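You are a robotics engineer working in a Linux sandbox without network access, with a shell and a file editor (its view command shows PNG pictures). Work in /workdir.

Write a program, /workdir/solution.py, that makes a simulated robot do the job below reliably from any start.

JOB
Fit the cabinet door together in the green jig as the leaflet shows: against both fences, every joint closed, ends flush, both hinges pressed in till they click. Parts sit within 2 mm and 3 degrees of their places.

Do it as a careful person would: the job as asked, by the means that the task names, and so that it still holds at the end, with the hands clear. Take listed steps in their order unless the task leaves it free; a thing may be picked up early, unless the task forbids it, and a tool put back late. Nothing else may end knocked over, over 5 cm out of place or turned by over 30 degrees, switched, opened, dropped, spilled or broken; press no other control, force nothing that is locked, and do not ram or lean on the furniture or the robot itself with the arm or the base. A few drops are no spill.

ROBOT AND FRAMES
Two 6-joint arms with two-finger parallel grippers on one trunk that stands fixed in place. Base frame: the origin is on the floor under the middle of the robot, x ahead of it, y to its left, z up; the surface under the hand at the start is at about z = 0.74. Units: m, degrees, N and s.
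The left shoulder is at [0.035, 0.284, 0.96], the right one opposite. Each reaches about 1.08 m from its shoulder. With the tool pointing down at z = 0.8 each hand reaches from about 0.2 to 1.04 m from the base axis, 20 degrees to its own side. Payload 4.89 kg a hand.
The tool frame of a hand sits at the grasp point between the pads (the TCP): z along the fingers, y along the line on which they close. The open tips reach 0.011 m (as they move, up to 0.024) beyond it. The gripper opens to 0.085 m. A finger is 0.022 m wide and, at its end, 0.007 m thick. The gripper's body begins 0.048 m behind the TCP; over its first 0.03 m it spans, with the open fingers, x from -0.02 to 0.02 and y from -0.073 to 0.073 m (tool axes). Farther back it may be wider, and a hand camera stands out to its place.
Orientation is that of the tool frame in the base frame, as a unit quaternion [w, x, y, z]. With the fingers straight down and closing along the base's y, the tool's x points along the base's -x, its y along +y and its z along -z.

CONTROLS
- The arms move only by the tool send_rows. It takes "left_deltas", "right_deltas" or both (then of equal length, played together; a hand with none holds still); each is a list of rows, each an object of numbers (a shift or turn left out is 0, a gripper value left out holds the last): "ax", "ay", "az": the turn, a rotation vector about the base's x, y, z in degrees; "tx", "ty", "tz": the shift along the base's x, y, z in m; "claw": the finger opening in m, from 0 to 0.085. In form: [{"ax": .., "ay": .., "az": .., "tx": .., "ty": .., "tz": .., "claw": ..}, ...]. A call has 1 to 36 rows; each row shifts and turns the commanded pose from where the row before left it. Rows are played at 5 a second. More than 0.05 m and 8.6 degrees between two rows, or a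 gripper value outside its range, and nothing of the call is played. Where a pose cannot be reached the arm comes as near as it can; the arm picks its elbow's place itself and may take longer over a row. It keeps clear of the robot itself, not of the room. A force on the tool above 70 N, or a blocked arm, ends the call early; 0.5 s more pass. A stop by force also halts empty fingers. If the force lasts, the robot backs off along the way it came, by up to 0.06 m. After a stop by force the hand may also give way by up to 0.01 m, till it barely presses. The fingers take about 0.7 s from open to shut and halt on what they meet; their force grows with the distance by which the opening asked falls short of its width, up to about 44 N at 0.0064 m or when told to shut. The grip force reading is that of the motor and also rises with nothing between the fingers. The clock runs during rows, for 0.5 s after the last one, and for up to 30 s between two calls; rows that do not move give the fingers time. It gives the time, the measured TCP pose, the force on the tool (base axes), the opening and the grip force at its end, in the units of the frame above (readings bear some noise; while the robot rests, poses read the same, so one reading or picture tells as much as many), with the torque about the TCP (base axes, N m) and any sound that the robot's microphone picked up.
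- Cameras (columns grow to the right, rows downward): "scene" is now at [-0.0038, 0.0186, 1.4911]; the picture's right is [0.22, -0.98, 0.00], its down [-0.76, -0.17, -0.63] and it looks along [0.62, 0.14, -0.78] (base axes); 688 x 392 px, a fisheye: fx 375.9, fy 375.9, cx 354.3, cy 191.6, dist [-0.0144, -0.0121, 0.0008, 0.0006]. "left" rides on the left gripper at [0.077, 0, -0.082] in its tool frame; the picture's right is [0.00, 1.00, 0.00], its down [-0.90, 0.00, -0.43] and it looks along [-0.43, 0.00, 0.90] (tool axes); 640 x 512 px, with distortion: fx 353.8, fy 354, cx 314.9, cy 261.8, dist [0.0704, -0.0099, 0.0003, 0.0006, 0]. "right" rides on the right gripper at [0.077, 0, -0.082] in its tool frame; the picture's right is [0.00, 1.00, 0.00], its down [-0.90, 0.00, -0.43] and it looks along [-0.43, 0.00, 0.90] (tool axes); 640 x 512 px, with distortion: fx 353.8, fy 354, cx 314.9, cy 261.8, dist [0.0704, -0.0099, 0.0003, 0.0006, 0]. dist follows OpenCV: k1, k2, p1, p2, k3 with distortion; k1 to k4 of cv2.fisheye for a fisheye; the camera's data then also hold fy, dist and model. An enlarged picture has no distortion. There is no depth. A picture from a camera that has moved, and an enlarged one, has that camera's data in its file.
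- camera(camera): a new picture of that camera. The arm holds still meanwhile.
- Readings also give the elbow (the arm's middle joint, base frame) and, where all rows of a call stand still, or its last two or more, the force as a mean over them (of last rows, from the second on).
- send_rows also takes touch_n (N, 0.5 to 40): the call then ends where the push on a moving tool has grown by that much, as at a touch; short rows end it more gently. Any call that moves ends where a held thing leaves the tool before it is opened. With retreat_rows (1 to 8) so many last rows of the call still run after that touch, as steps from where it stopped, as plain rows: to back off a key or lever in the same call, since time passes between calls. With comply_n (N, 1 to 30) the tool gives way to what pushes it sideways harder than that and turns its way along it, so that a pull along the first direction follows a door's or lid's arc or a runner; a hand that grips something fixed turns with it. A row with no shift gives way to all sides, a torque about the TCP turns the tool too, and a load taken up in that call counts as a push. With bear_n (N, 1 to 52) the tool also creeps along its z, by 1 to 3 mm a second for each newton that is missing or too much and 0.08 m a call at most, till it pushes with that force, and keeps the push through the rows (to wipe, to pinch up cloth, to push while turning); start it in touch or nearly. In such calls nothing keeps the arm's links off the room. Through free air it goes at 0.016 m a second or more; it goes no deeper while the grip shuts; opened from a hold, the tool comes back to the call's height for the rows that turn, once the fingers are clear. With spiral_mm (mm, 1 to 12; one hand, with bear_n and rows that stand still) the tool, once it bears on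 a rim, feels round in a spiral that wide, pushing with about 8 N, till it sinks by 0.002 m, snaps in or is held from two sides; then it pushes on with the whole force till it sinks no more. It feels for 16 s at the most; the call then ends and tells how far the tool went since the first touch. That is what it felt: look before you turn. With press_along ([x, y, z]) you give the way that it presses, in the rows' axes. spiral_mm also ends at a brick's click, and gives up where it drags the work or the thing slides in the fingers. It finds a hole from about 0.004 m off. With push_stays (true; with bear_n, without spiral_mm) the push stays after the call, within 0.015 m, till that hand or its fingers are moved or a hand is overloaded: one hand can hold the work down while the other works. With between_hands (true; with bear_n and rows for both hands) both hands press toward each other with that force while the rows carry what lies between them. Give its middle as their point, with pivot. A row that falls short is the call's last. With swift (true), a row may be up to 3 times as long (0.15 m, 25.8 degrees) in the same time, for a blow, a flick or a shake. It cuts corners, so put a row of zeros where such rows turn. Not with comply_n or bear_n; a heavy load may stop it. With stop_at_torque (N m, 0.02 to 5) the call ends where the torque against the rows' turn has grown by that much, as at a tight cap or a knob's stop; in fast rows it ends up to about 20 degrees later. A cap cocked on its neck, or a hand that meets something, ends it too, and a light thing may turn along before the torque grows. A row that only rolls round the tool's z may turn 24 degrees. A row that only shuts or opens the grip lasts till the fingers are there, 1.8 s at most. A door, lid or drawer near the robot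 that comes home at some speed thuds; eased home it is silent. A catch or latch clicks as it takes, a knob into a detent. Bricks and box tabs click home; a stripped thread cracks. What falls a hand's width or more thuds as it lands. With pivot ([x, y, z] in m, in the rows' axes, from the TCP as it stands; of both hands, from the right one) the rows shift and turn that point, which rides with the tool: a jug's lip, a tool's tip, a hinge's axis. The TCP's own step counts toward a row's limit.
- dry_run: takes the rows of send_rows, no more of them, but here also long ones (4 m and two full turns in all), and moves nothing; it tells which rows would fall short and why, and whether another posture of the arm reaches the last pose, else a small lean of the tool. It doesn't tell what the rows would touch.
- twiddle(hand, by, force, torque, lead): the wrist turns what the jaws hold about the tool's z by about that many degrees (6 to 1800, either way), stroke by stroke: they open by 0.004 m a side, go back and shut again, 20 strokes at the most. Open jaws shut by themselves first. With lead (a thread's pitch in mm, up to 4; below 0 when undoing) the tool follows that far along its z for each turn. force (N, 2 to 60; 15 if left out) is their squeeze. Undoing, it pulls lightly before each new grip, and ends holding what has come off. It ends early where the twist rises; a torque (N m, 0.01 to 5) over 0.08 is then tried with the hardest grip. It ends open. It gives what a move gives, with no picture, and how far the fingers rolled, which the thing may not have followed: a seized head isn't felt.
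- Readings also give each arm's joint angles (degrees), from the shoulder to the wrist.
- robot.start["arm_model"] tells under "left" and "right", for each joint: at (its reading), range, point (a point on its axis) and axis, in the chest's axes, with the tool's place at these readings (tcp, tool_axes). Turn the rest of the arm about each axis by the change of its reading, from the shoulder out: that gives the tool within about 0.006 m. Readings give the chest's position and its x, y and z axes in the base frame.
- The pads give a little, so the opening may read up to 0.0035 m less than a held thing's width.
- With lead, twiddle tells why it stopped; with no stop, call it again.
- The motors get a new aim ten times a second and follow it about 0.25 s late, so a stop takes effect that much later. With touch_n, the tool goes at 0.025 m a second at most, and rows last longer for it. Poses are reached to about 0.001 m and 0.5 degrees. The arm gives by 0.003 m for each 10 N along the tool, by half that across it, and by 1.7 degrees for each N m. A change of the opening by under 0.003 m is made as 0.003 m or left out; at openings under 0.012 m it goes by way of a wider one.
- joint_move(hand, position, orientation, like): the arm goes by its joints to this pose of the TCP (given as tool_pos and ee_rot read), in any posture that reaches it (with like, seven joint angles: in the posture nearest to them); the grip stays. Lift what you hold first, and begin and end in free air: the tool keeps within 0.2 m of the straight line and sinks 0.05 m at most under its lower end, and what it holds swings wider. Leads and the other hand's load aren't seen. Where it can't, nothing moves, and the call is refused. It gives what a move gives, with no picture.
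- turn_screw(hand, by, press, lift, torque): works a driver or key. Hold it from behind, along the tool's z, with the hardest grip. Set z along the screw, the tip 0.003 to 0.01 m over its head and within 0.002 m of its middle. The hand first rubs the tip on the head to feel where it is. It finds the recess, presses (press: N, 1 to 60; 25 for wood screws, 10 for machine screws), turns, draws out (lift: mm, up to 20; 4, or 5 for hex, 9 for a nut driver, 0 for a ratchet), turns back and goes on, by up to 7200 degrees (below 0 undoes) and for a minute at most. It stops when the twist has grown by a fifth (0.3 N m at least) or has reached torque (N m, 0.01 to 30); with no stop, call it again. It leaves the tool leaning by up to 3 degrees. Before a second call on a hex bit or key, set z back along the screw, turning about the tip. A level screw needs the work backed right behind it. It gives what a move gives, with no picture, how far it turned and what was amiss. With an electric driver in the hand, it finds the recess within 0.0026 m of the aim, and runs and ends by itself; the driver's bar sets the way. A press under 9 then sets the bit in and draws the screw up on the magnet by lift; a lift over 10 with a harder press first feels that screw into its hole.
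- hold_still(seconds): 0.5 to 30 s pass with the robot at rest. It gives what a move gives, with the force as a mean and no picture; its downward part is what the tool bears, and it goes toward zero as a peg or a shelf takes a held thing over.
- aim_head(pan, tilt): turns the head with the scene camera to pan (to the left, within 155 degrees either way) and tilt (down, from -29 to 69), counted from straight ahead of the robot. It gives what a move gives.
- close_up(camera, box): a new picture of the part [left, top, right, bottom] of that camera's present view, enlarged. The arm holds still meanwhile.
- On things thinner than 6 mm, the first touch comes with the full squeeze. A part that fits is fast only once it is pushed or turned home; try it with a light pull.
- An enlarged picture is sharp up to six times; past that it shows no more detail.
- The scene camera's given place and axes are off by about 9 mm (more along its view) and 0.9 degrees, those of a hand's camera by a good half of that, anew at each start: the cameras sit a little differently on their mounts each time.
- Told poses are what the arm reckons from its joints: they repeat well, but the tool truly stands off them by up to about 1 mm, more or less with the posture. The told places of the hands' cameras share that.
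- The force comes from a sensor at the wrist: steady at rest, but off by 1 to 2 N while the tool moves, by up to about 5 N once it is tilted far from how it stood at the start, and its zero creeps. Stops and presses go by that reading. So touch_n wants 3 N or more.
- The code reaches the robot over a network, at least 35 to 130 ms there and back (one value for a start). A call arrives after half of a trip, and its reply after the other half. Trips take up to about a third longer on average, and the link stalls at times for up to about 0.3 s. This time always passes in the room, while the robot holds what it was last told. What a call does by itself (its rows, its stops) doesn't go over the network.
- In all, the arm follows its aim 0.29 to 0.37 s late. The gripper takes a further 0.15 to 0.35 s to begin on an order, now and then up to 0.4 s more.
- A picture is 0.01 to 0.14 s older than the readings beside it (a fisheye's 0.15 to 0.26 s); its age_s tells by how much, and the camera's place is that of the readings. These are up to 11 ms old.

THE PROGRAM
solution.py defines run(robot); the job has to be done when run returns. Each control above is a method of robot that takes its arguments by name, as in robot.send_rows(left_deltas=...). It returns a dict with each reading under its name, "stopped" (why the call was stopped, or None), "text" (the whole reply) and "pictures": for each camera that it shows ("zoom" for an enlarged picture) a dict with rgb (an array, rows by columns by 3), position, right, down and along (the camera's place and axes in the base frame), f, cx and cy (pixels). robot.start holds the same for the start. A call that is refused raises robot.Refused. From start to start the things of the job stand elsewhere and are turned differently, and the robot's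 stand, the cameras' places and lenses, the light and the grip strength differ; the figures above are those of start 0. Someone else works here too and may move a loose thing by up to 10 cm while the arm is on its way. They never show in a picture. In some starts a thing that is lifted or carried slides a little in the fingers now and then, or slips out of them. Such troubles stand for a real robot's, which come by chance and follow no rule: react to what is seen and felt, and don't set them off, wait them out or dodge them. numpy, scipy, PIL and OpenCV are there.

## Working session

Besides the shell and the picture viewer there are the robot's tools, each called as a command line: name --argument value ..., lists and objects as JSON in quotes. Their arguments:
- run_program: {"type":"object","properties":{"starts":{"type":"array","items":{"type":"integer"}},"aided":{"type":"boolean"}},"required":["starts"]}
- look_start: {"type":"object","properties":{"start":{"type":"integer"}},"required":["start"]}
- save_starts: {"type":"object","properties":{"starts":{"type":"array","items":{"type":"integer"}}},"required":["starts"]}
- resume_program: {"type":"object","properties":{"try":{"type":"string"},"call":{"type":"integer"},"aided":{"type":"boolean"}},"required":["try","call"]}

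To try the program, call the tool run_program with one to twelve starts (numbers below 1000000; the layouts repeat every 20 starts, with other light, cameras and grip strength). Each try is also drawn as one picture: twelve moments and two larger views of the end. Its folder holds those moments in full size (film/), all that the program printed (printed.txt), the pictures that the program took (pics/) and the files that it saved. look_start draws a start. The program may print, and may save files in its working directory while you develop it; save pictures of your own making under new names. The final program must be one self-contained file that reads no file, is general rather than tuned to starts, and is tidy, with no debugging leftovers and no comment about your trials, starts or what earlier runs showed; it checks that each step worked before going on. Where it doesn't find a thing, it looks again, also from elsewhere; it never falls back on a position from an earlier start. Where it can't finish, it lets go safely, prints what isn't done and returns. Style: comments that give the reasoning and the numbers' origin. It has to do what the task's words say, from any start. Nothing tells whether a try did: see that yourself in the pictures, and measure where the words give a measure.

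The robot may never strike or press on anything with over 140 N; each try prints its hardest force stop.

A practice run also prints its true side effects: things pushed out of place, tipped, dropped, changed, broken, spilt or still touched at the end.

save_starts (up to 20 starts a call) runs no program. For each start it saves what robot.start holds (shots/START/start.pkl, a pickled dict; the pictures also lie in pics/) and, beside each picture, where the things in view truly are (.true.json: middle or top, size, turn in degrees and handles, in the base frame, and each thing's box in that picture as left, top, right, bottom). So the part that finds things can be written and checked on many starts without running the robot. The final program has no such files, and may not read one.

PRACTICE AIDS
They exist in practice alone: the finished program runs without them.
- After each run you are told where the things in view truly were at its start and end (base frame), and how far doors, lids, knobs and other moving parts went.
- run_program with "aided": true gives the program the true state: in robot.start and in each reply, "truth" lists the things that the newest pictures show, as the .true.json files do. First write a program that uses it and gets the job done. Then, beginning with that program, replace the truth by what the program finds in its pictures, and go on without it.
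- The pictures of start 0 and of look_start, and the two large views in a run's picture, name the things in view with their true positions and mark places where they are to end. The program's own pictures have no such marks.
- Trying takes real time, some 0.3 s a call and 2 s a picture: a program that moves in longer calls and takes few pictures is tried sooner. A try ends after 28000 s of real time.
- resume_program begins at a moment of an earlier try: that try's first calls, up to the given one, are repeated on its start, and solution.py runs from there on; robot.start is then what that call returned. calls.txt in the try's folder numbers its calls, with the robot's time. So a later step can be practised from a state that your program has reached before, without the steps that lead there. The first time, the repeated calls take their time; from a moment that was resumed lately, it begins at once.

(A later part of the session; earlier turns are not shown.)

```bash
cd /workdir; cat runs/009_start1/log.txt | tail -60; wc -l dev/*.py
```

```text
[2 1s] KEY taken 
[5 7s] KEY taken 
[7 10s] KEY taken 
[9 13s] KEY taken 
[11 17s] KEY taken 
[13 23s] KEY stopped in row 7 (right hand) the force on the tool changed by as much as was asked; the commanded pose now lies on the row's line, as far along as the tool got
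[17 31s] KEY taken 
[19 34s] KEY taken 
[21 38s] KEY taken 
[23 41s] KEY taken 
[25 47s] KEY stopped in row 7 (left hand) the force on the tool changed by as much as was asked; the commanded pose now lies on the row's line, as far along as the tool got
[26 49s] left [724.62 101.15 751.77] 0.06 [-0.93  5.45 -3.82]
[26 49s] right [724.4  100.51 752.37] 0.09 [-0.61 -2.03 -4.82]
[29 54s] KEY taken 
[29 54s]   bores [0.04 0.91]
[29 54s]   bores [0.01 0.  ]
[31 56s] KEY taken 
[31 56s]   inspect [721.48 341.54 739.77] 179.6 0.98
[31 56s]   bores [0.03 0.92]
[31 56s] bored stile left miss [-89.9  240.39 -12.  ] 89.55
[31 56s]   plan 0 0.002 False
[33 59s] KEY taken 
[33 59s]   last look [0.59 0.96 0.  ] 0.93
[37 67s]   took 0.056 [-0.3 -0.6  0.1] [ 0.03 -0.4  -0.27]
[39 73s] KEY taken 
[39 73s]   in hand [0.2  0.01 0.78] [-0.14 -0.3  -0.13] 0.86 0.056
[42 79s] KEY stopped in row 11 (left hand) the force on the tool changed by as much as was asked; the commanded pose now lies on the row's line, as far along as the tool got
[42 79s]   down [ 0.37 -0.69 -0.1 ]
[47 86s] KEY taken 
[47 86s]   confirm [0.96 0.96]
[47 86s] bored stile left miss [-12.77 -12.4    0.  ] 0.35
[52 95s]   took 0.056 [-0.9 -0.3  0. ] [-0.06 -0.53 -0.16]
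[55 98s] KEY stopped in row 4 (left hand) the force on the tool changed by as much as was asked; the commanded pose now lies on the row's line, as far along as the tool got
[55 98s]   sideways 8.6 [-1.6  2.   3.1]
[55 98s] TROUBLE the bored stile caught on its way sideways
    35 dev/cam.py
    46 dev/d_collect.py
    21 dev/d_fine.py
    43 dev/d_run.py
    22 dev/ds.py
    21 dev/e1.py
    33 dev/e2.py
    12 dev/e3.py
    16 dev/mont.py
   221 dev/p1_geometry.py
   314 dev/p2_vision.py
   206 dev/p3_arm.py
   122 dev/p4_bench.py
   217 dev/p5_wood.py
   130 dev/p6_panel.py
  1210 dev/sol.py
    35 dev/t1.py
    30 dev/t2.py
     9 dev/t3.py
    20 dev/t4.py
    16 dev/t5.py
    19 dev/t6.py
    39 dev/xlib.py
  2837 total
```

```bash
cd /workdir/dev; cat p1_geometry.py p2_vision.py
```

```text
"""Fits the cabinet door together in the green jig, in the order of the leaflet.

Every part is located by fitting its known outline to the hand cameras' pictures. It is carried
to a spot just short of its place, set down, and slid home while it lies flat, because the
tongues have only half a millimetre of play in their grooves. Each step is measured afterwards
and repeated from wherever the part then is.

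Units are metres, degrees and newtons. A pose is a 4 x 4 matrix in the base frame.
"""
import functools
import itertools

import cv2
import numpy as np
from numpy.linalg import inv, norm
from scipy import ndimage
from scipy.optimize import least_squares
from scipy.spatial.transform import Rotation

MM = 0.001


class Trouble(Exception):
    """A step did not come out as planned; whoever catches this looks again or gives up."""


# ---------------------------------------------------------------------------------------------
# Poses
# ---------------------------------------------------------------------------------------------

def shift(x=0.0, y=0.0, z=0.0):
    pose = np.eye(4)
    pose[:3, 3] = x, y, z
    return pose


def turn(axis, degrees):
    i, j = {"x": (1, 2), "y": (2, 0), "z": (0, 1)}[axis]
    c, s = np.cos(np.radians(degrees)), np.sin(np.radians(degrees))
    pose = np.eye(4)
    pose[i, i], pose[i, j], pose[j, i], pose[j, j] = c, -s, s, c
    return pose


def nudged(pose, change):
    """The pose shifted by change[:3] and turned about its own origin by the vector change[3:]."""
    new = pose.copy()
    new[:3, :3] = Rotation.from_rotvec(change[3:], degrees=True).as_matrix() @ pose[:3, :3]
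    new[:3, 3] += change[:3]
    return new


def apply(pose, points):
    return np.asarray(points, float) @ pose[:3, :3].T + pose[:3, 3]


def unit(vectors):
    return vectors / (norm(vectors, axis=-1, keepdims=True) + 1e-12)


def dot(a, b):
    return (a * b).sum(-1)


def yaw_of(pose):
    return np.degrees(np.arctan2(pose[1, 0], pose[0, 0]))


def turn_between(a, b):
    """The rotation vector, in base axes, that turns pose a into pose b."""
    return Rotation.from_matrix(b[:3, :3] @ a[:3, :3].T).as_rotvec(degrees=True)


def apart(a, b):
    return norm(a[:3, 3] - b[:3, 3])


# ---------------------------------------------------------------------------------------------
# The things of the job. Sizes were measured on rectified close-ups and by touch.
# ---------------------------------------------------------------------------------------------

def rectangle(x0, x1, y0, y1):
    return np.array([[x0, y0], [x1, y0], [x1, y1], [x0, y1]], float)


def circle(x, y, radius, sides=16):
    angles = (np.arange(sides) + 0.5) * 2 * np.pi / sides
    return np.c_[x + radius * np.cos(angles), y + radius * np.sin(angles)]


class Shape:
    """A thing made of convex prisms (outline, bottom, top; in mm), with points along its edges.

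    `tone` names the picture channel in which the thing is brighter than its surroundings.
    Of a `flat` thing the edges of the upper faces are used, of any other its silhouette.
    """

    def __init__(self, name, prisms, tone, flat=True, holes=(), spacing=4.0):
        self.name, self.tone, self.flat = name, tone, flat
        self.solids, rows = [], []
        up = np.array([0.0, 0.0, 1.0])

        def add(start, end, face_a, face_b):
            count = max(1, round(norm(end - start) / spacing))
            for along in (np.arange(count) + 0.5) / count:
                rows.append([(start + along * (end - start)) * MM, unit(end - start), face_a, face_b])

        for outline, bottom, top in list(prisms) + [(hole[::-1], None, z) for hole, z in holes]:
            corners = np.c_[outline, np.zeros(len(outline))]
            nexts = np.roll(corners, -1, axis=0)
            sides = np.cross(unit(nexts - corners), up)
            for k, (start, end) in enumerate(zip(corners, nexts)):
                add(start + top * up, end + top * up, up, sides[k])
                if not flat:
                    add(start + bottom * up, end + bottom * up, -up, sides[k])
                    add(start + bottom * up, start + top * up, sides[k - 1], sides[k])
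            if bottom is not None:
                self.solids.append((np.vstack([sides, up, -up]),
                                    np.r_[dot(sides, corners), top, -bottom] * MM))
        self.points, self.tangents, self.face_a, self.face_b = np.array(rows).transpose(1, 0, 2)
        self.radius = norm(self.points, axis=1).max()
        self.size = np.ptp(self.points, axis=0)
        self.middle = self.points.min(0) + self.size / 2

    def distance(self, pose, points):
        """How far the points lie outside the thing; negative inside."""
        local = apply(inv(pose), points)
        return np.min([(local @ normals.T - offsets).max(1) for normals, offsets in self.solids], 0)

    def hides(self, pose, points, eye, margin):
        """Which points the thing, grown by the margin, covers as seen from the eye."""
        local = apply(inv(pose), points)
        sight = apply(inv(pose), eye) - local
        hidden = np.zeros(len(local), bool)
        for normals, offsets in self.solids:
            rate = sight @ normals.T + 1e-12
            crossing = (offsets + margin - local @ normals.T) / rate
            hidden |= (np.where(rate < 0, crossing, 0).max(1).clip(0)
                       < np.where(rate > 0, crossing, 1).min(1).clip(None, 1))
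        return hidden

    def edges(self, pose, eye, others=()):
        """Points, directions and outward directions of the edges that show from the eye."""
        sight = apply(inv(pose), eye) - self.points
        sees_a, sees_b = dot(sight, self.face_a) > 0, dot(sight, self.face_b) > 0
        use = sees_a if self.flat else sees_a != sees_b
        outward = self.face_b if self.flat else self.face_a + self.face_b
        points = apply(pose, self.points[use])
        free = ~self.hides(pose, points, eye, -0.1 * MM)
        for shape, other_pose in others:
            free &= ~shape.hides(other_pose, points, eye, 2 * MM)
        axes = pose[:3, :3].T
        return points[free], self.tangents[use][free] @ axes, outward[use][free] @ axes


# The jig's frame lies on the green board between the two white pads: x points to the long
# fence (115 mm away), y to the short one (165 mm away).
TABLE_GUESS = 0.74  # from the task; replaced by a touch on the board
BOARD_HEIGHT = 12 * MM
PAD_HEIGHT = 6.4 * MM
PADS = Shape("pads", [(rectangle(-42, 42, y - 28, y + 28), 0, 6.4) for y in (-70, 70)], "pale")
FENCES = Shape("fences", [(rectangle(115, 135, -185, 185), 0, 12),
                          (rectangle(-99, 115, 165, 185), 0, 12)], "pale")
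BOARD = Shape("board", [(rectangle(-145, 135, -185, 185), -12, 0)], "pale")

# Stiles and rails: the origin is in the middle of the underside, x runs along the length, and
# the (only) groove faces -y. Grooves are 10 mm deep and span the heights 6 to 13 mm; tenons
# stand out by 9 mm and are cut back wherever a groove runs out.
THICKNESS = 19 * MM
STILE_BODY = (rectangle(-165, 165, -28, 28), 0, 19)
RAIL_BODY = (rectangle(-59, 59, -25, 25), 0, 19)
BORES = [(circle(x, 6, 17.8, 24), 19) for x in (-100, 100)]
BORED_STILE = Shape("bored stile", [STILE_BODY], "pale", holes=BORES)
PLAIN_STILE = Shape("plain stile", [STILE_BODY], "pale")
END_RAIL = Shape("end rail", [RAIL_BODY, (rectangle(-68, 68, -15, 25), 6.5, 12.5)], "pale",
                 spacing=3)
MIDDLE_RAIL = Shape("middle rail", [RAIL_BODY, (rectangle(-68, 68, -15, 15), 6.5, 12.5)], "pale",
                    spacing=3)

# A panel has the same kind of frame. In the rack it stands on a long edge, 8 mm over the table.
PANEL_BODY = (rectangle(-67, 67, -53, 53), 0, 6)
PANEL = Shape("panel", [PANEL_BODY], "red", flat=False)
IN_RACK = shift(z=61 * MM) @ turn("x", 90)
RACK = Shape("rack", [(rectangle(-50, 50, -60, 60), 0, 34)], "pale")
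HOLDER = Shape("hinge holder", [(rectangle(-95, 95, -26, 26), 0, 22)], "pale")

# A hinge: the origin is the middle of the cup at the flange's underside, z runs up the arm,
# and the arm stands on the +y side.
HINGE_ARM = np.array([[-7.5, 6], [7.5, 6], [8.7, 7.2], [8.7, 19.8],
                      [7.5, 21], [-7.5, 21], [-8.7, 19.8], [-8.7, 7.2]])
HINGE = Shape("hinge", [(HINGE_ARM, 12, 71), (rectangle(-7, 7, -1, 13), 1.5, 14),
                        (rectangle(-32, 32, -17.1, 3.7), 0, 1.5), (circle(0, 0, 17.8), -11.2, 1.5),
                        (circle(-24.5, -9.5, 4.1, 8), -10.5, 0), (circle(24.5, -9.5, 4.1, 8), -10.5, 0)],
              "metal", flat=False, spacing=3)
CUP_DEPTH = 11.5 * MM


def tip_reach(opening):
    """How far the fingertips stand beyond the TCP: they swing on links 57 mm long."""
    return 24 * MM - 57.15 * MM + np.sqrt((57.15 * MM) ** 2 - (opening / 2 - 5.5 * MM) ** 2)


@functools.lru_cache(maxsize=None)
def fingers(opening):
    """Both fingers in the tool frame: thin tip, backed pad and knuckle."""
    gap, tip = opening / 2 / MM, tip_reach(opening) / MM
    prisms = []
    for side in (-1, 1):
        for half_width, inner, outer, start, end in ((11, 0, 6.5, 38, 0), (8, 0, 13, 40, 6),
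                                                     (16, -2, 33, 60, 38)):
            y0, y1 = sorted((side * (gap + inner), side * (gap + outer)))
            prisms.append((rectangle(-half_width, half_width, y0, y1), tip - start, tip - end))
    return Shape("fingers", prisms, "metal", flat=False, spacing=8)


# The rest of the hand in the tool frame: linkage, body, camera and the box opposite to it.
PALM = Shape("palm", [(rectangle(-20, 20, -73, 73), -92, -52), (circle(0, 0, 42), -200, -92),
                      (rectangle(38, 100, -18, 18), -120, -80), (rectangle(-57, -30, -18, 18), -122, -80)],
             "metal", flat=False, spacing=20)


# ---------------------------------------------------------------------------------------------
# Seeing
# ---------------------------------------------------------------------------------------------

# The step in each tone that counts as half an edge: a few times the cameras' grain.
FAINT = {"pale": 0.15, "red": 0.04, "metal": 0.08}

# How freely a fit may move a pose (m along and degrees about the base's axes).
ON_SURFACE = np.array([0.01, 0.01, 1e-6, 1e-3, 1e-3, 10.0])
ANY_WAY = np.array([0.01, 0.01, 0.01, 10.0, 10.0, 10.0])


class View:
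    """A hand camera's picture with its geometry; `mount` corrects the camera's told place."""

    def __init__(self, picture, mount, tool, opening):
        self.rgb = picture["rgb"]
        self.focal = np.array([picture["f"], picture.get("fy", picture["f"])])
        self.centre = np.array([picture["cx"], picture["cy"]])
        self.distortion = np.array(picture.get("dist", np.zeros(5)), float)
        self.told = shift(*picture["position"])
        axes = np.array([picture["right"], picture["down"], picture["along"]]).T
        self.told[:3, :3] = Rotation.from_matrix(axes).as_matrix()
        self.pose = self.told @ mount
        self.tool = tool
        self.slopes = {}
        self.clear = self._mask_fingers(opening)

    @property
    def eye(self):
        return self.pose[:3, 3]

    def project(self, points):
        local = (np.asarray(points) - self.eye) @ self.pose[:3, :3]
        # The lens model only holds inside the picture, so far-off rays are kept just outside it.
        x, y = np.moveaxis((local[..., :2] / local[..., 2:].clip(1e-3)).clip(-1.5, 1.5), -1, 0)
        k1, k2, p1, p2, k3 = self.distortion
        r2 = x * x + y * y
        radial = 1 + r2 * (k1 + r2 * (k2 + r2 * k3))
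        return np.stack([x * radial + 2 * p1 * x * y + p2 * (r2 + 2 * x * x),
                         y * radial + p1 * (r2 + 2 * y * y) + 2 * p2 * x * y], -1) * self.focal + self.centre

    def _mask_fingers(self, opening):
        mask = np.zeros(self.rgb.shape[:2], np.uint8)
        mask[4:-4, 4:-4] = 1
        points = fingers(opening).points
        for side in (-1, 1):
            grown = points[side * points[:, 1] > 0, None] + 2 * MM * np.r_[np.eye(3), -np.eye(3)]
            pixels = self.project(apply(self.tool, grown.reshape(-1, 3)))
            cv2.fillConvexPoly(mask, cv2.convexHull(pixels.astype(np.int32)), 0)
        return mask

    def sample(self, image, pixels):
        grid = np.asarray(pixels, np.float32)
        values = cv2.remap(image, grid.reshape(len(grid), -1, 2), None, cv2.INTER_LINEAR)
        return values.reshape(grid.shape[:-1] + image.shape[2:])

    def shows(self, points):
        return self.sample(self.clear, self.project(points)) > 0 if len(points) else np.zeros(0, bool)

    def slope(self, tone):
        if tone not in self.slopes:
            self.slopes[tone] = edge_steps(self.rgb, tone, 1.0)
        return self.slopes[tone]

    def outline(self, shape, pose, others=()):
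        """The thing's edge points in this picture, and the outward normals there."""
        points, tangents, outwards = shape.edges(pose, self.eye, others)
        seen = self.shows(points)
        points, tangents, outwards = points[seen], tangents[seen], outwards[seen]
        pixels = self.project(points)
        normals = unit(self.project(points + 1e-4 * tangents) - pixels)[:, ::-1] * [1, -1]
        return points, normals * np.sign(dot(normals, self.project(points + 1e-4 * outwards) - pixels))[:, None]


def edge_steps(rgb, tone, blur):
    """The gradient of a tone, scaled to the relative height of the step that would cause it.

    Being relative, it does not depend on exposure or colour cast. Pale wood is the only thing
    that is bright in all three channels; the panels are redder than all around them.
    """
    smooth = cv2.GaussianBlur(rgb.astype(np.float32), (0, 0), blur) + 10
    if tone == "red":
        level = (smooth[..., 0] - smooth[..., 1]) / (smooth[..., 0] + smooth[..., 1])
        scale = np.ones_like(level)
    else:
        level = smooth.min(-1) if tone == "pale" else smooth.mean(-1)
        scale = cv2.GaussianBlur(level, (0, 0), 5 * blur)
    return np.stack(np.gradient(level)[::-1], -1) * (3.2 * blur / scale[..., None])


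def find_edges(view, shape, pose, reach, others=()):
    """For each edge point of the thing, the likeliest edge in the picture within reach of it.

    Gives the points, their normals, the pixels found, the edges' strengths (0 to 1) and the
    size of a pixel at each point.
    """
    points, normals = view.outline(shape, pose, others)
    pixel = norm(points - view.eye, axis=1) / view.focal[0]
    if not len(points):
        return points, normals, normals, pixel, pixel
    steps = np.linspace(-1, 1, 25)
    span = np.maximum(reach / pixel, 2.0)
    pixels = view.project(points)
    line = pixels[:, None] + (span[:, None] * steps)[..., None] * normals[:, None]
    beside = normals[:, None, ::-1] * [1.5, -1.5]
    slope = sum(view.sample(view.slope(shape.tone), line + k * beside) for k in (-1, 0, 1)) / 3
    fall = -dot(slope, normals[:, None])
    fall = np.abs(fall) if shape.tone == "metal" else fall.clip(0)
    strength = fall ** 2 / (dot(slope, slope) + FAINT[shape.tone] ** 2)
    peak = (fall[:, 1:-1] >= fall[:, :-2]) & (fall[:, 1:-1] > fall[:, 2:])
    best = (peak * (strength * (1 - 0.5 * steps ** 2))[:, 1:-1]).argmax(1) + 1
    rows = np.arange(len(points))
    # The top of a parabola through the fall one pixel before and after places the edge finely.
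    before, after = (np.abs(dot(view.sample(view.slope(shape.tone), line[rows, best] + k * normals), normals))
                     for k in (-1, 1))
    here = np.abs(dot(view.sample(view.slope(shape.tone), line[rows, best]), normals))
    fine = (0.5 * (after - before) / (2 * here - before - after).clip(1e-6)).clip(-0.6, 0.6)
    return (points, normals, line[rows, best] + fine[:, None] * normals,
            strength[rows, best] * peak[rows, best - 1], pixel)


def fit(views, shape, pose, freedom=ON_SURFACE, others=(), reaches=(5 * MM, 3 * MM, 2 * MM, 2 * MM)):
    """The pose near the given one at which the thing's edges lie on those of the pictures."""
    moved = np.zeros(6)
    probes = np.diag([1e-4] * 3 + [1e-2] * 3)
    for reach in reaches:
        gaps, rates, weights = [], [], []
        for view in views:
            points, normals, found, strength, pixel = find_edges(view, shape, pose, reach, others)
            pixels, local = view.project(points), apply(inv(pose), points)
            gaps.append(dot(found - pixels, normals) * pixel)
            rates.append(np.array([dot(view.project(apply(nudged(pose, probe), local)) - pixels, normals)
                                   * pixel / probe.sum() for probe in probes]).T)
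            weights.append(strength)
        gaps, rates, weights = np.concatenate(gaps), np.vstack(rates) * freedom, np.concatenate(weights)
        step = np.zeros(6)
        for width in reach * np.array([1.5, 1.0, 0.6, 0.6]):
            # Least squares that trusts an edge less the farther it lies from the rest's consensus.
            trust = weights / (1 + ((gaps - rates @ step) / width) ** 2) ** 2 / (2 * MM) ** 2
            step = np.linalg.solve(rates.T @ (rates * trust[:, None]) + np.eye(6),
                                   rates.T @ (gaps * trust) - moved)
        moved += step
        pose = nudged(pose, step * freedom)
    return pose


def support(views, shape, pose, others=(), within=1.0 * MM):
    """Edge points in the thing's own frame, and how well the pictures bear each out (0 to 1)."""
    places, marks = [], []
    for view in views:
        points, normals, found, strength, pixel = find_edges(view, shape, pose, 1.5 * within, others)
        gap = dot(found - view.project(points), normals) / np.maximum(within / pixel, 1.3)
        places.append(apply(inv(pose), points))
        marks.append(strength * np.exp(-0.5 * gap ** 4))
    return np.vstack(places), np.concatenate(marks)


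def belief(views, shape, pose, others=()):
    """The support averaged side by side, so that a long thing's short ends count in full."""
    places, marks = support(views, shape, pose, others)
    places = (places - shape.middle) / shape.size.clip(0.04)
    sides = np.c_[places, -places].argmax(1)
    means = [marks[sides == side].mean() for side in range(6) if (sides == side).sum() >= 5]
    return np.sum(means) / max(len(means), 2)


def search(views, shape, rests, centre, radius, yaws, cell, count):
    """The likeliest poses of a thing that lies in one of its rests within radius of a point.

    The pictures are rectified to the height of each edge point. Trying all places at once then
    comes down to adding up shifted maps of edge direction.
    """
    inner, rim = int(radius / cell) + 1, int(shape.radius / cell) + 2
    ticks = np.arange(-inner - rim, inner + rim + 1) * cell
    plane = np.stack(np.meshgrid(centre[0] + ticks, centre[1] + ticks, [0.0]), -1)[:, :, 0]
    # Metal may be brighter or darker than its ground; doubling the angles drops the sign.
    power = 2 if shape.tone == "metal" else 1
    base = apply(rests[0], shape.points[0])[2]
    maps = {}

    def directions(view, level):
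        if (view, level) not in maps:
            pixels = view.project(plane + [0, 0, base + level * cell])
            blur = 0.4 * cell * view.focal[0] / abs(view.eye[2] - base)
            flat = view.sample(cv2.GaussianBlur(view.rgb, (0, 0), blur), pixels)
            steps = edge_steps(flat, shape.tone, 0.8) @ [1, 1j]
            field = (steps / np.sqrt(np.abs(steps) ** 2 + (2 * FAINT[shape.tone]) ** 2)) ** power
            field *= cv2.erode(view.sample(view.clear, pixels), np.ones((5, 5)))
            maps[view, level] = field.astype(np.complex64)
        return maps[view, level]

    size = 2 * inner + 1
    peaks = []
    for rest, yaw in itertools.product(rests, yaws):
        pose = shift(*centre[:2]) @ turn("z", yaw) @ rest
        total, used = np.zeros((size, size), np.complex64), 1e-9
        for view in views:
            edges = shape.edges(pose, view.eye)
            points, tangents, outwards = (part[::len(edges[0]) // 70 + 1] for part in edges)
            across = np.cross(tangents, points - view.eye)
            inward = unit(across[:, :2] * -np.sign(dot(across, outwards))[:, None]) @ [1, -1j]
            cells = np.round((points - [centre[0], centre[1], base]) / cell).astype(int) + [rim, rim, 0]
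            for (i, j, level), weight in zip(cells, (inward ** power).astype(np.complex64)):
                total += directions(view, level)[j:j + size, i:i + size] * weight
            used += len(points)
        score = total.real / used
        tops = np.argwhere(score == ndimage.maximum_filter(score, 9))
        for j, i in tops[np.argsort(-score[tuple(tops.T)])[:count]]:
            peaks.append((score[j, i], shift((i - inner) * cell, (j - inner) * cell) @ pose))
    chosen = []
    for _, pose in sorted(peaks, key=lambda peak: -peak[0]):
        if all(apart(pose, other) > 4 * cell or norm(turn_between(pose, other)) > 15 for other in chosen):
            chosen.append(pose)
            if len(chosen) == count:
                break
    return chosen


def detect(views, shape, rests, centre, radius, yaws, others=(), count=6, cell=3 * MM):
    """Fitted poses with their beliefs, the best first, and no two of them in one spot."""
    poses = [fit(views, shape, pose, others=others)
             for pose in search(views, shape, rests, centre, radius, yaws, cell, count)]
    found = []
    for mark, pose in sorted(((belief(views, shape, pose, others), pose) for pose in poses),
                             key=lambda pair: -pair[0]):
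        middle = apply(pose, shape.middle)
        if all((np.abs(apply(inv(other), middle) - shape.middle) > shape.size.clip(0.06) / 2).any()
               for _, other in found):
            found.append((mark, pose))
    return found


def paleness(view, points):
    return view.sample(view.rgb.astype(np.float32), view.project(points)).min(-1)


def rail_grooves(view, pose):
    """Whether the -y and the +y side of a rail is grooved; None if the picture cannot tell.

    Beside a groove the tenon is cut back, so the ground shows there in place of pale wood.
    """
    grooved = []
    for side in (-1, 1):
        shares = []
        for end in (-1, 1):
            patch = np.array([[end * x, side * y, 12.5] for x in (64, 65, 66) for y in (19, 20.5, 22)]) * MM
            points = apply(pose, patch)
            beyond = points + 0.03 * unit(points - view.eye)
            if view.shows(points).all() and not MIDDLE_RAIL.hides(pose, beyond, view.eye, 0.5 * MM).any():
                tenon = paleness(view, apply(pose, patch * [1, 0.4, 1])).mean()
                ground = paleness(view, apply(pose, patch + [end * 8 * MM, 0, 0])).mean()
                if tenon > 1.3 * ground:
                    shares.append((paleness(view, points).mean() - ground) / (tenon - ground))
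        if not shares or 0.4 < np.mean(shares) < 0.6:
            return None
        grooved.append(np.mean(shares) < 0.5)
    return grooved


def banding(view, pose, side):
    """How strongly a stile's long face is striped: a groove shows as bands, a plain face is even."""
    points = apply(pose, np.array([[[x, side * 28, z] for z in np.arange(3.5, 16)]
                                   for x in range(-60, 61, 4)]) * MM)
    seen = view.shows(points.reshape(-1, 3)).reshape(points.shape[:2]).all(1)
    if seen.sum() < 8:
        raise Trouble("the stile's edge is not in view")
    profile = np.median(np.log(paleness(view, points[seen]) + 10), axis=0)
    return np.abs(np.diff(profile, 2)).sum()


def find_green_board(picture):
    """The jig's pose, to a few centimetres, from a picture of the head camera; or None."""
    rgb = cv2.GaussianBlur(picture["rgb"].astype(np.float32), (0, 0), 1.5) + 5
    green = (rgb[..., 1] > 1.25 * rgb[..., 0]) & (rgb[..., 1] > 0.98 * rgb[..., 2])
    labels, count = ndimage.label(ndimage.binary_opening(green, iterations=2))
    lens = np.array([[picture["f"], 0, picture["cx"]], [0, picture["fy"], picture["cy"]], [0, 0, 1]])
    eye, height = np.array(picture["position"]), TABLE_GUESS + BOARD_HEIGHT
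    for label in range(1, count + 1):
        pixels = np.argwhere(labels == label)[:, None, ::-1].astype(float)
        rays = cv2.fisheye.undistortPoints(pixels.copy(), lens, np.array(picture["dist"], float))[:, 0]
        rays = np.c_[rays, np.ones(len(rays))] @ [picture["right"], picture["down"], picture["along"]]
        places = eye + rays * (height - eye[2]) / rays[:, 2:]
        middle, size, angle = cv2.minAreaRect(places[:, :2].astype(np.float32))
        # Inside its fences the board measures 0.26 by 0.35 m, and its middle is 15 and 10 mm
        # off the jig's origin.
        if np.allclose(sorted(size), (0.26, 0.35), atol=0.05):
            return shift(*middle, height) @ turn("z", (angle + 45) % 90 - 45) @ shift(15 * MM, 10 * MM)
    return None


def calibrate(views, sightings, jig):
    """The camera's mount error and the jig's pose that explain the pads in all the views."""
    edges = [find_edges(view, PADS, pose, 1.5 * MM) for view, pose in zip(views, sightings)]
    # The task gives the mount errors as some 5 mm (more along the view) and half a degree.
    spread = np.array([0.005, 0.005, 0.01, 0.5, 0.5, 0.5, 1.0, 1.0, 1.0, 100.0])

    def unpack(x):
        x = x * spread
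        return nudged(np.eye(4), x[:6]), nudged(jig, np.r_[x[6:9], 0, 0, x[9]])

    def misses(x):
        mount, pose = unpack(x)
        parts = [x]
        for view, sighting, (points, normals, found, strength, _) in zip(views, sightings, edges):
            view.pose = view.told @ mount
            parts.append(dot(view.project(apply(pose @ inv(sighting), points)) - found, normals) * strength)
        return np.concatenate(parts)

    rough = least_squares(misses, np.zeros(10), x_scale="jac")
    best = least_squares(misses, rough.x, loss="soft_l1", f_scale=0.5, x_scale="jac")
    return *unpack(best.x), np.median(np.abs(misses(best.x)))
```

```bash
cd /workdir/dev; cat p3_arm.py p4_bench.py
```

```text
# ---------------------------------------------------------------------------------------------
# Moving
# ---------------------------------------------------------------------------------------------

OPEN = 0.085
CAMERA_PLACE = np.array([0.077, 0.0, -0.082])  # in the tool frame, from the task
CAMERA_SIGHT = np.array([-0.43, 0.0, 0.903])

# Metres and degrees a row; the controller takes 0.05 m and 8.6 degrees at most.
BRISK, STEADY, GENTLE = (0.045, 8.4), (0.025, 6.0), (0.008, 3.0)


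def pointing_down(yaw=0.0, lean=0.0, roll=0.0):
    """The tool's orientation. At yaw 0 the fingers close along y and the camera is on the -x
    side; lean swings the fingers forward about their closing line, roll swings them to +y."""
    return turn("z", yaw) @ turn("x", roll) @ turn("y", 180 - lean)


class Arm:
    """One arm with its gripper and its camera."""

    def __init__(self, robot, name, readings):
        self.robot, self.name, self.readings = robot, name, readings
        self.side = 1 if name == "left" else -1
        self.mount = np.eye(4)
        self.jig = None  # as this arm reckons it, which takes up the arm's own error
        model = robot.start["arm_model"][name]
        points = np.array(model["point"])
        self.base = points[0] + robot.start["chest position"]
        axes = np.array(model["axis"])
        self.upper, self.fore = norm(np.cross(points[3:5] - points[2:4], axes[1]), axis=1)
        self.wrist_side = norm(points[5] - points[4])
        self.wrist_link, self.hand_length = np.abs(axes[5:7] @ (model["tcp"] - points[5]))
        self.offset = abs((points[5] - points[0]) @ axes[1])
        self.limits = np.delete(np.array(model["range"]), 2, axis=0)
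        self.start_pose = self.pose

    @property
    def pose(self):
        w, x, y, z = self.readings[self.name + "_ee_rot"]
        pose = shift(*self.readings[self.name + "_tool_pos"])
        pose[:3, :3] = Rotation.from_quat([x, y, z, w]).as_matrix()
        return pose

    @property
    def opening(self):
        return self.readings[self.name + "_grip_width"]

    @property
    def force(self):
        return np.array(self.readings[self.name + "_contact_force"])

    def posture(self, pose):
        """The six joint angles for a tool pose in the arm's elbow-up posture, and the places of
        elbow and wrist joints; None out of reach. The right arm is the left one mirrored."""
        mirror = np.array([1, self.side, 1])
        tool_x, tool_z = pose[:3, 0] * mirror, pose[:3, 2] * mirror
        wrist = (pose[:3, 3] - self.base) * mirror - self.hand_length * tool_z
        if norm(wrist[:2]) < 2 * self.offset:
            return None
        heading = np.arctan2(wrist[1], wrist[0]) + np.arcsin(self.offset / norm(wrist[:2]))
        ahead = np.array([np.cos(heading), np.sin(heading), 0.0])
        outward, up = np.array([-ahead[1], ahead[0], 0.0]), np.array([0.0, 0.0, 1.0])
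        pitch = np.arctan2(-tool_z @ ahead, -tool_z[2])
        link = np.cos(pitch) * ahead - np.sin(pitch) * up
        bend = wrist - self.wrist_link * link
        cosine = (((bend @ ahead) ** 2 + bend[2] ** 2 - self.upper ** 2 - self.fore ** 2)
                  / (2 * self.upper * self.fore))
        if abs(cosine) > 1:
            return None
        elbow = np.arccos(cosine)
        shoulder = (np.arctan2(bend @ ahead, bend[2])
                    - np.arctan2(self.fore * np.sin(elbow), self.upper + self.fore * cosine))
        angles = np.degrees([-heading, shoulder, elbow, shoulder + elbow - pitch,
                             np.pi / 2 + np.arcsin(np.clip(tool_z @ outward, -1, 1)),
                             np.arctan2(np.cross(link, tool_x) @ tool_z, -link @ tool_x)])
        places = np.array([self.upper * (np.sin(shoulder) * ahead + np.cos(shoulder) * up),
                           bend + self.wrist_side * outward, bend, wrist])
        return angles, places * mirror + self.base

    def reaches(self, pose):
        """Whether the arm takes this pose with ease and clear of table, leaflet and side wall."""
        posture = self.posture(pose)
        if posture is None:
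            return False
        angles, places = posture
        if (angles < self.limits[:, 0] + 4).any() or (angles > self.limits[:, 1] - 4).any():
            return False
        # A straight elbow or a folded wrist makes the arm slow and inexact.
        if angles[2] < 18 or abs(angles[4] - 90) > 68:
            return False
        if self.jig is None:
            return True
        # The joint housings are 0.06 m in radius at most. The wall stands 0.8 m left of the jig;
        # the leaflet leans back from 0.2 m behind the jig's middle to 0.27 m over the table.
        x, y, z = (places - self.jig[:3, 3]).T
        at_leaflet = (abs(y) < 0.33) & (z < 0.33) & (x > 0.14 + 0.3 * z)
        return bool(y.max() < 0.68 and z.min() > 0.1 and not at_leaflet.any())

    def send(self, rows, **options):
        """Plays rows, 36 a call. True if a touch that was asked for ended them."""
        for first in range(0, len(rows), 36):
            reply = self.robot.send_rows(**{self.name + "_deltas": rows[first:first + 36]}, **options)
            self.readings.update(reply)
            if reply["stopped"]:
                if "touch_n" in options and "as was asked" in reply["stopped"]:
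                    return True
                raise Trouble(reply["stopped"])
        return False

    def rows_between(self, start, end, pace):
        """Rows along a straight line that ease in and out. The hand rolls the long way round
        where the short one would run into the wrist's stop."""
        swing = turn_between(start, end)
        line = end[:3, 3] - start[:3, 3]
        postures = [self.posture(nudged(start, np.r_[line, swing] * t)) for t in np.linspace(0, 1, 7)]
        rolls = np.array([posture[0][5] for posture in postures if posture] or [0.0])
        extra = np.unwrap(rolls, period=360)[-1] - rolls[-1]
        twist = swing @ unit(start[:3, 2] + end[:3, 2]) + extra if abs(extra) > 1 else 0.0
        swing = turn_between(start @ turn("z", twist), end)
        length = max(norm(line) / pace[0], (norm(swing) + abs(twist)) / pace[1])
        speeds = np.array([1.0] if length < 0.5 else [0.5] + [1.0] * int(length) + [0.5])
        poses = [nudged(start @ turn("z", twist * t), np.r_[line, swing] * t)
                 for t in np.r_[0, np.cumsum(speeds) / speeds.sum()]]
        return [row(a, b) for a, b in zip(poses, poses[1:])]

    def move(self, *poses, pace=BRISK, claw=None, **options):
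        stops = [self.pose, *poses]
        rows = [step for a, b in zip(stops, stops[1:]) for step in self.rows_between(a, b, pace)]
        if claw is not None:
            rows[0]["claw"] = float(claw)
        return self.send(rows + [{}], **options)

    def settle(self, pose):
        """Takes out the millimetre by which a move may miss. The controller ignores steps that
        small, so the correction goes by way of a point 3 mm higher."""
        for _ in range(2):
            if apart(self.pose, pose) < 0.45 * MM and norm(turn_between(self.pose, pose)) < 0.35:
                break
            detour = shift(z=3 * MM) @ pose
            self.send([row(self.pose, detour), row(detour, pose), {}])

    def raised(self, pose, height):
        """The pose lifted to at least that height, and drawn in as far as the reach demands."""
        pose = shift(z=max(0.0, height - pose[2, 3])) @ pose
        inward = unit((self.base - pose[:3, 3])[:2])
        options = [shift(*inward * distance) @ pose for distance in np.arange(0, 0.09, 0.01)]
        return next((option for option in options if self.reaches(option)), pose)

    def travel(self, pose, height, **options):
        """Up to that height, across, and down to the pose."""
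        stops = [self.raised(self.pose, height), self.raised(pose, height)]
        if apart(stops[0], self.pose) < 5 * MM:
            stops.pop(0)
        if apart(stops[-1], pose) < 5 * MM:
            stops.pop()
        self.move(*stops, pose, **options)

    def feel(self, way, force, step=2 * MM):
        """Goes along a vector till the push has grown by the force. True if it did."""
        count = int(norm(way) / step) + 1
        return self.send([row(np.eye(4), shift(*np.asarray(way) / count))] * count, touch_n=force)

    def grip(self, opening):
        self.send([{"claw": float(opening)}, {}])

    def view(self, around=None, size=None):
        """A picture; enlarged to a square of that size if a point to look around is given."""
        if around is None:
            picture = self.robot.camera(camera=self.name)["pictures"][self.name]
        else:
            lens = self.robot.start["pictures"][self.name]
            wide = View(lens, self.mount, self.start_pose, OPEN)
            point = apply(self.start_pose @ inv(self.pose), around)
            half = size / 2 * wide.focal[0] / norm(point - wide.eye)
            limit = np.array(wide.rgb.shape[1::-1])
            half = min(half, limit.min() / 2)
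            middle = wide.project(point).clip(half, limit - half)
            box = [int(value) for value in np.r_[middle - half, middle + half]]
            picture = self.robot.close_up(camera=self.name, box=box)["pictures"]["zoom"]
        return View(picture, self.mount, self.pose, self.opening)


def row(start, end):
    values = np.r_[end[:3, 3] - start[:3, 3], turn_between(start, end)]
    return {key: float(value) for key, value in zip(("tx", "ty", "tz", "ax", "ay", "az"), values)}


def aimed(point, distance, yaw, lean, roll=0.0):
    """The tool pose from which the hand camera has the point in the middle of its picture."""
    return shift(*point) @ pointing_down(yaw, lean, roll) @ shift(*-(CAMERA_PLACE + distance * CAMERA_SIGHT))


def at_tips(point, opening, yaw=0.0, lean=0.0, roll=0.0):
    """The tool pose that has the fingertips astride the point, their lowest corners level with it."""
    corner = 11 * MM * abs(np.sin(np.radians(lean)))
    return shift(*point) @ shift(z=corner) @ pointing_down(yaw, lean, roll) @ shift(z=-tip_reach(opening))


def clearance(tool, opening, obstacles):
    """How near the hand comes to any of the obstacles (pairs of shape and pose)."""
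    points = apply(tool, np.vstack([fingers(opening).points, PALM.points]))
    return min((shape.distance(pose, points).min() for shape, pose in obstacles), default=1.0)


# ---------------------------------------------------------------------------------------------
# The bench: both arms, the jig, and what is known to lie where
# ---------------------------------------------------------------------------------------------

class Bench:
    def __init__(self, robot):
        self.robot = robot
        readings = dict(robot.start)
        self.left, self.right = Arm(robot, "left", readings), Arm(robot, "right", readings)
        self.working = None
        self.fitted = []  # shapes in the jig, with their poses in the jig's frame
        self.loose = {}  # things seen lying about, by kind, as pairs of shape and pose

    def table(self, arm):
        return arm.jig[2, 3] - BOARD_HEIGHT

    def safe_height(self, arm):
        """A TCP height at which the fingers pass over racked panels and standing hinges (114 mm)."""
        return self.table(arm) + 0.16

    def built(self, arm):
        return [(shape, arm.jig @ pose) for shape, pose in self.fitted]

    def obstacles(self, arm, besides=None):
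        """All that the hand has to keep off, besides the thing at the given pose."""
        lying = [(shape, pose) for things in self.loose.values() for shape, pose in things
                 if besides is None or apart(pose, besides) > 0.025]
        return [(BOARD, arm.jig), (FENCES, arm.jig)] + self.built(arm) + lying

    def nearest_arm(self, point):
        return min((self.left, self.right), key=lambda arm: norm(arm.base - point))

    def park(self, arm):
        home = shift(0.5, arm.jig[1, 3] + arm.side * 0.4, self.table(arm) + 0.26) @ pointing_down()
        arm.travel(home, self.safe_height(arm))

    def use(self, arm):
        """Only one arm works at a time; the other waits out of its way and out of its pictures."""
        if arm is not self.working:
            self.park(self.left if arm is self.right else self.right)
            self.working = arm

    def look(self, arm, point, distance, sight=(0, 0, -1), size=None, yaw=None):
        """A picture of the point along a line of sight as near to the given one as the arm
        reaches, with the hand turned as little as need be (or to about the given yaw)."""
        self.use(arm)
        heading = arm.pose if yaw is None else pointing_down(yaw)
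        weight = 0.1 if yaw is None else 0.5

        def cost(pose):
            askew = np.arccos(np.clip(pose[:3, :3] @ CAMERA_SIGHT @ unit(np.array(sight)), -1, 1))
            return askew + weight * np.arccos(np.clip(pose[:3, 1] @ heading[:3, 1], -1, 1))

        poses = [aimed(point, distance, *angles) for angles in itertools.product(
            range(-180, 180, 15), range(-25, 40, 10), (-20, 0, 20))]
        for pose in sorted(poses, key=cost):
            if pose[2, 3] > self.safe_height(arm) - 0.01 and arm.reaches(pose):
                arm.travel(pose, self.safe_height(arm) - 0.01)
                if arm.opening < 0.08:
                    arm.grip(OPEN)
                return arm.view() if size is None else arm.view(point, size)
        raise Trouble("no viewpoint within reach")

    def overviews(self, spots, distance):
        """Pictures from high above: first of the given spots (in the jig's frame), where the
        thing is likely to be, then of the whole bench top."""
        everywhere = [(x, y) for y in (0.0, -0.25, 0.25, -0.48, 0.48) for x in (-0.08, 0.13)]
        for x, y in list(spots) + everywhere:
            point = apply(self.left.jig, [x, y, 0])
            arm = self.nearest_arm(point)
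            yield arm, point, self.look(arm, point, distance, yaw=0)

    def find_jig(self):
        """Finds the jig, and calibrates each hand's camera on its pads."""
        jig = None
        for pan, tilt in ((4, 45), (-15, 50), (25, 50), (4, 30)):
            self.robot.aim_head(pan=pan, tilt=tilt)
            jig = find_green_board(self.robot.camera(camera="scene")["pictures"]["scene"])
            if jig is not None:
                break
            for arm in (self.left, self.right):
                arm.move(shift(0.45, arm.side * 0.45, TABLE_GUESS + 0.3) @ pointing_down())
        if jig is None:
            raise Trouble("the green jig is nowhere to be seen")
        self.left.jig = self.right.jig = jig
        for arm in (self.right, self.left):
            self.calibrate_arm(arm, self.right.jig)

    def calibrate_arm(self, arm, jig):
        # Turning the hand separates the mount's sideways error from the jig's place; slanting
        # it and changing the distance does the same along the line of sight.
        views, sightings = [], []
        for distance, yaw, (x, y) in ((0.36, -15, (0.1, 0)), (0.27, 60, (0.3, 0.2)), (0.27, -15, (0.8, -0.2)),
                                      (0.27, -105, (-0.1, -0.4)), (0.3, -60, (0, 0)), (0.3, 30, (0.4, 0))):
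            view = self.look(arm, jig[:3, 3], distance, (x, arm.side * y, -1), yaw=arm.side * yaw)
            pose = search([view], PADS, [shift(z=jig[2, 3])], jig[:3, 3], 0.07,
                          yaw_of(jig) + np.arange(-9, 10, 3), 3 * MM, 1)[0]
            pose = fit([view], PADS, fit([view], PADS, pose, ANY_WAY, reaches=(8 * MM, 6 * MM)), ANY_WAY)
            if belief([view], PADS, pose) > 0.7:
                views.append(view)
                sightings.append(pose)
            if len(views) == 4:
                break
        else:
            raise Trouble("the jig's pads do not show clearly")
        arm.mount, arm.jig, miss = calibrate(views, sightings, jig)
        if miss > 0.6:
            raise Trouble("the hand camera's pictures do not agree with each other")
        # Heights matter to half a millimetre, which only a touch gives.
        point = apply(arm.jig, [0, arm.side * 0.07, PAD_HEIGHT + 8 * MM])
        arm.travel(at_tips(point, 0.0, -30 * arm.side), self.safe_height(arm), claw=0.0)
        if not arm.feel([0, 0, -14 * MM], 3):
            raise Trouble("the jig's pad is not where it was seen")
        arm.jig[2, 3] = arm.pose[2, 3] - tip_reach(0.0) - PAD_HEIGHT
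        arm.move(shift(z=0.04) @ arm.pose)

    def let_go(self, arm, opening):
        """Opens just enough, so that the fingers touch nothing beside, and draws them straight back."""
        arm.grip(opening)
        arm.move(arm.raised(arm.pose, arm.pose[2, 3] + 0.03), pace=STEADY)
```

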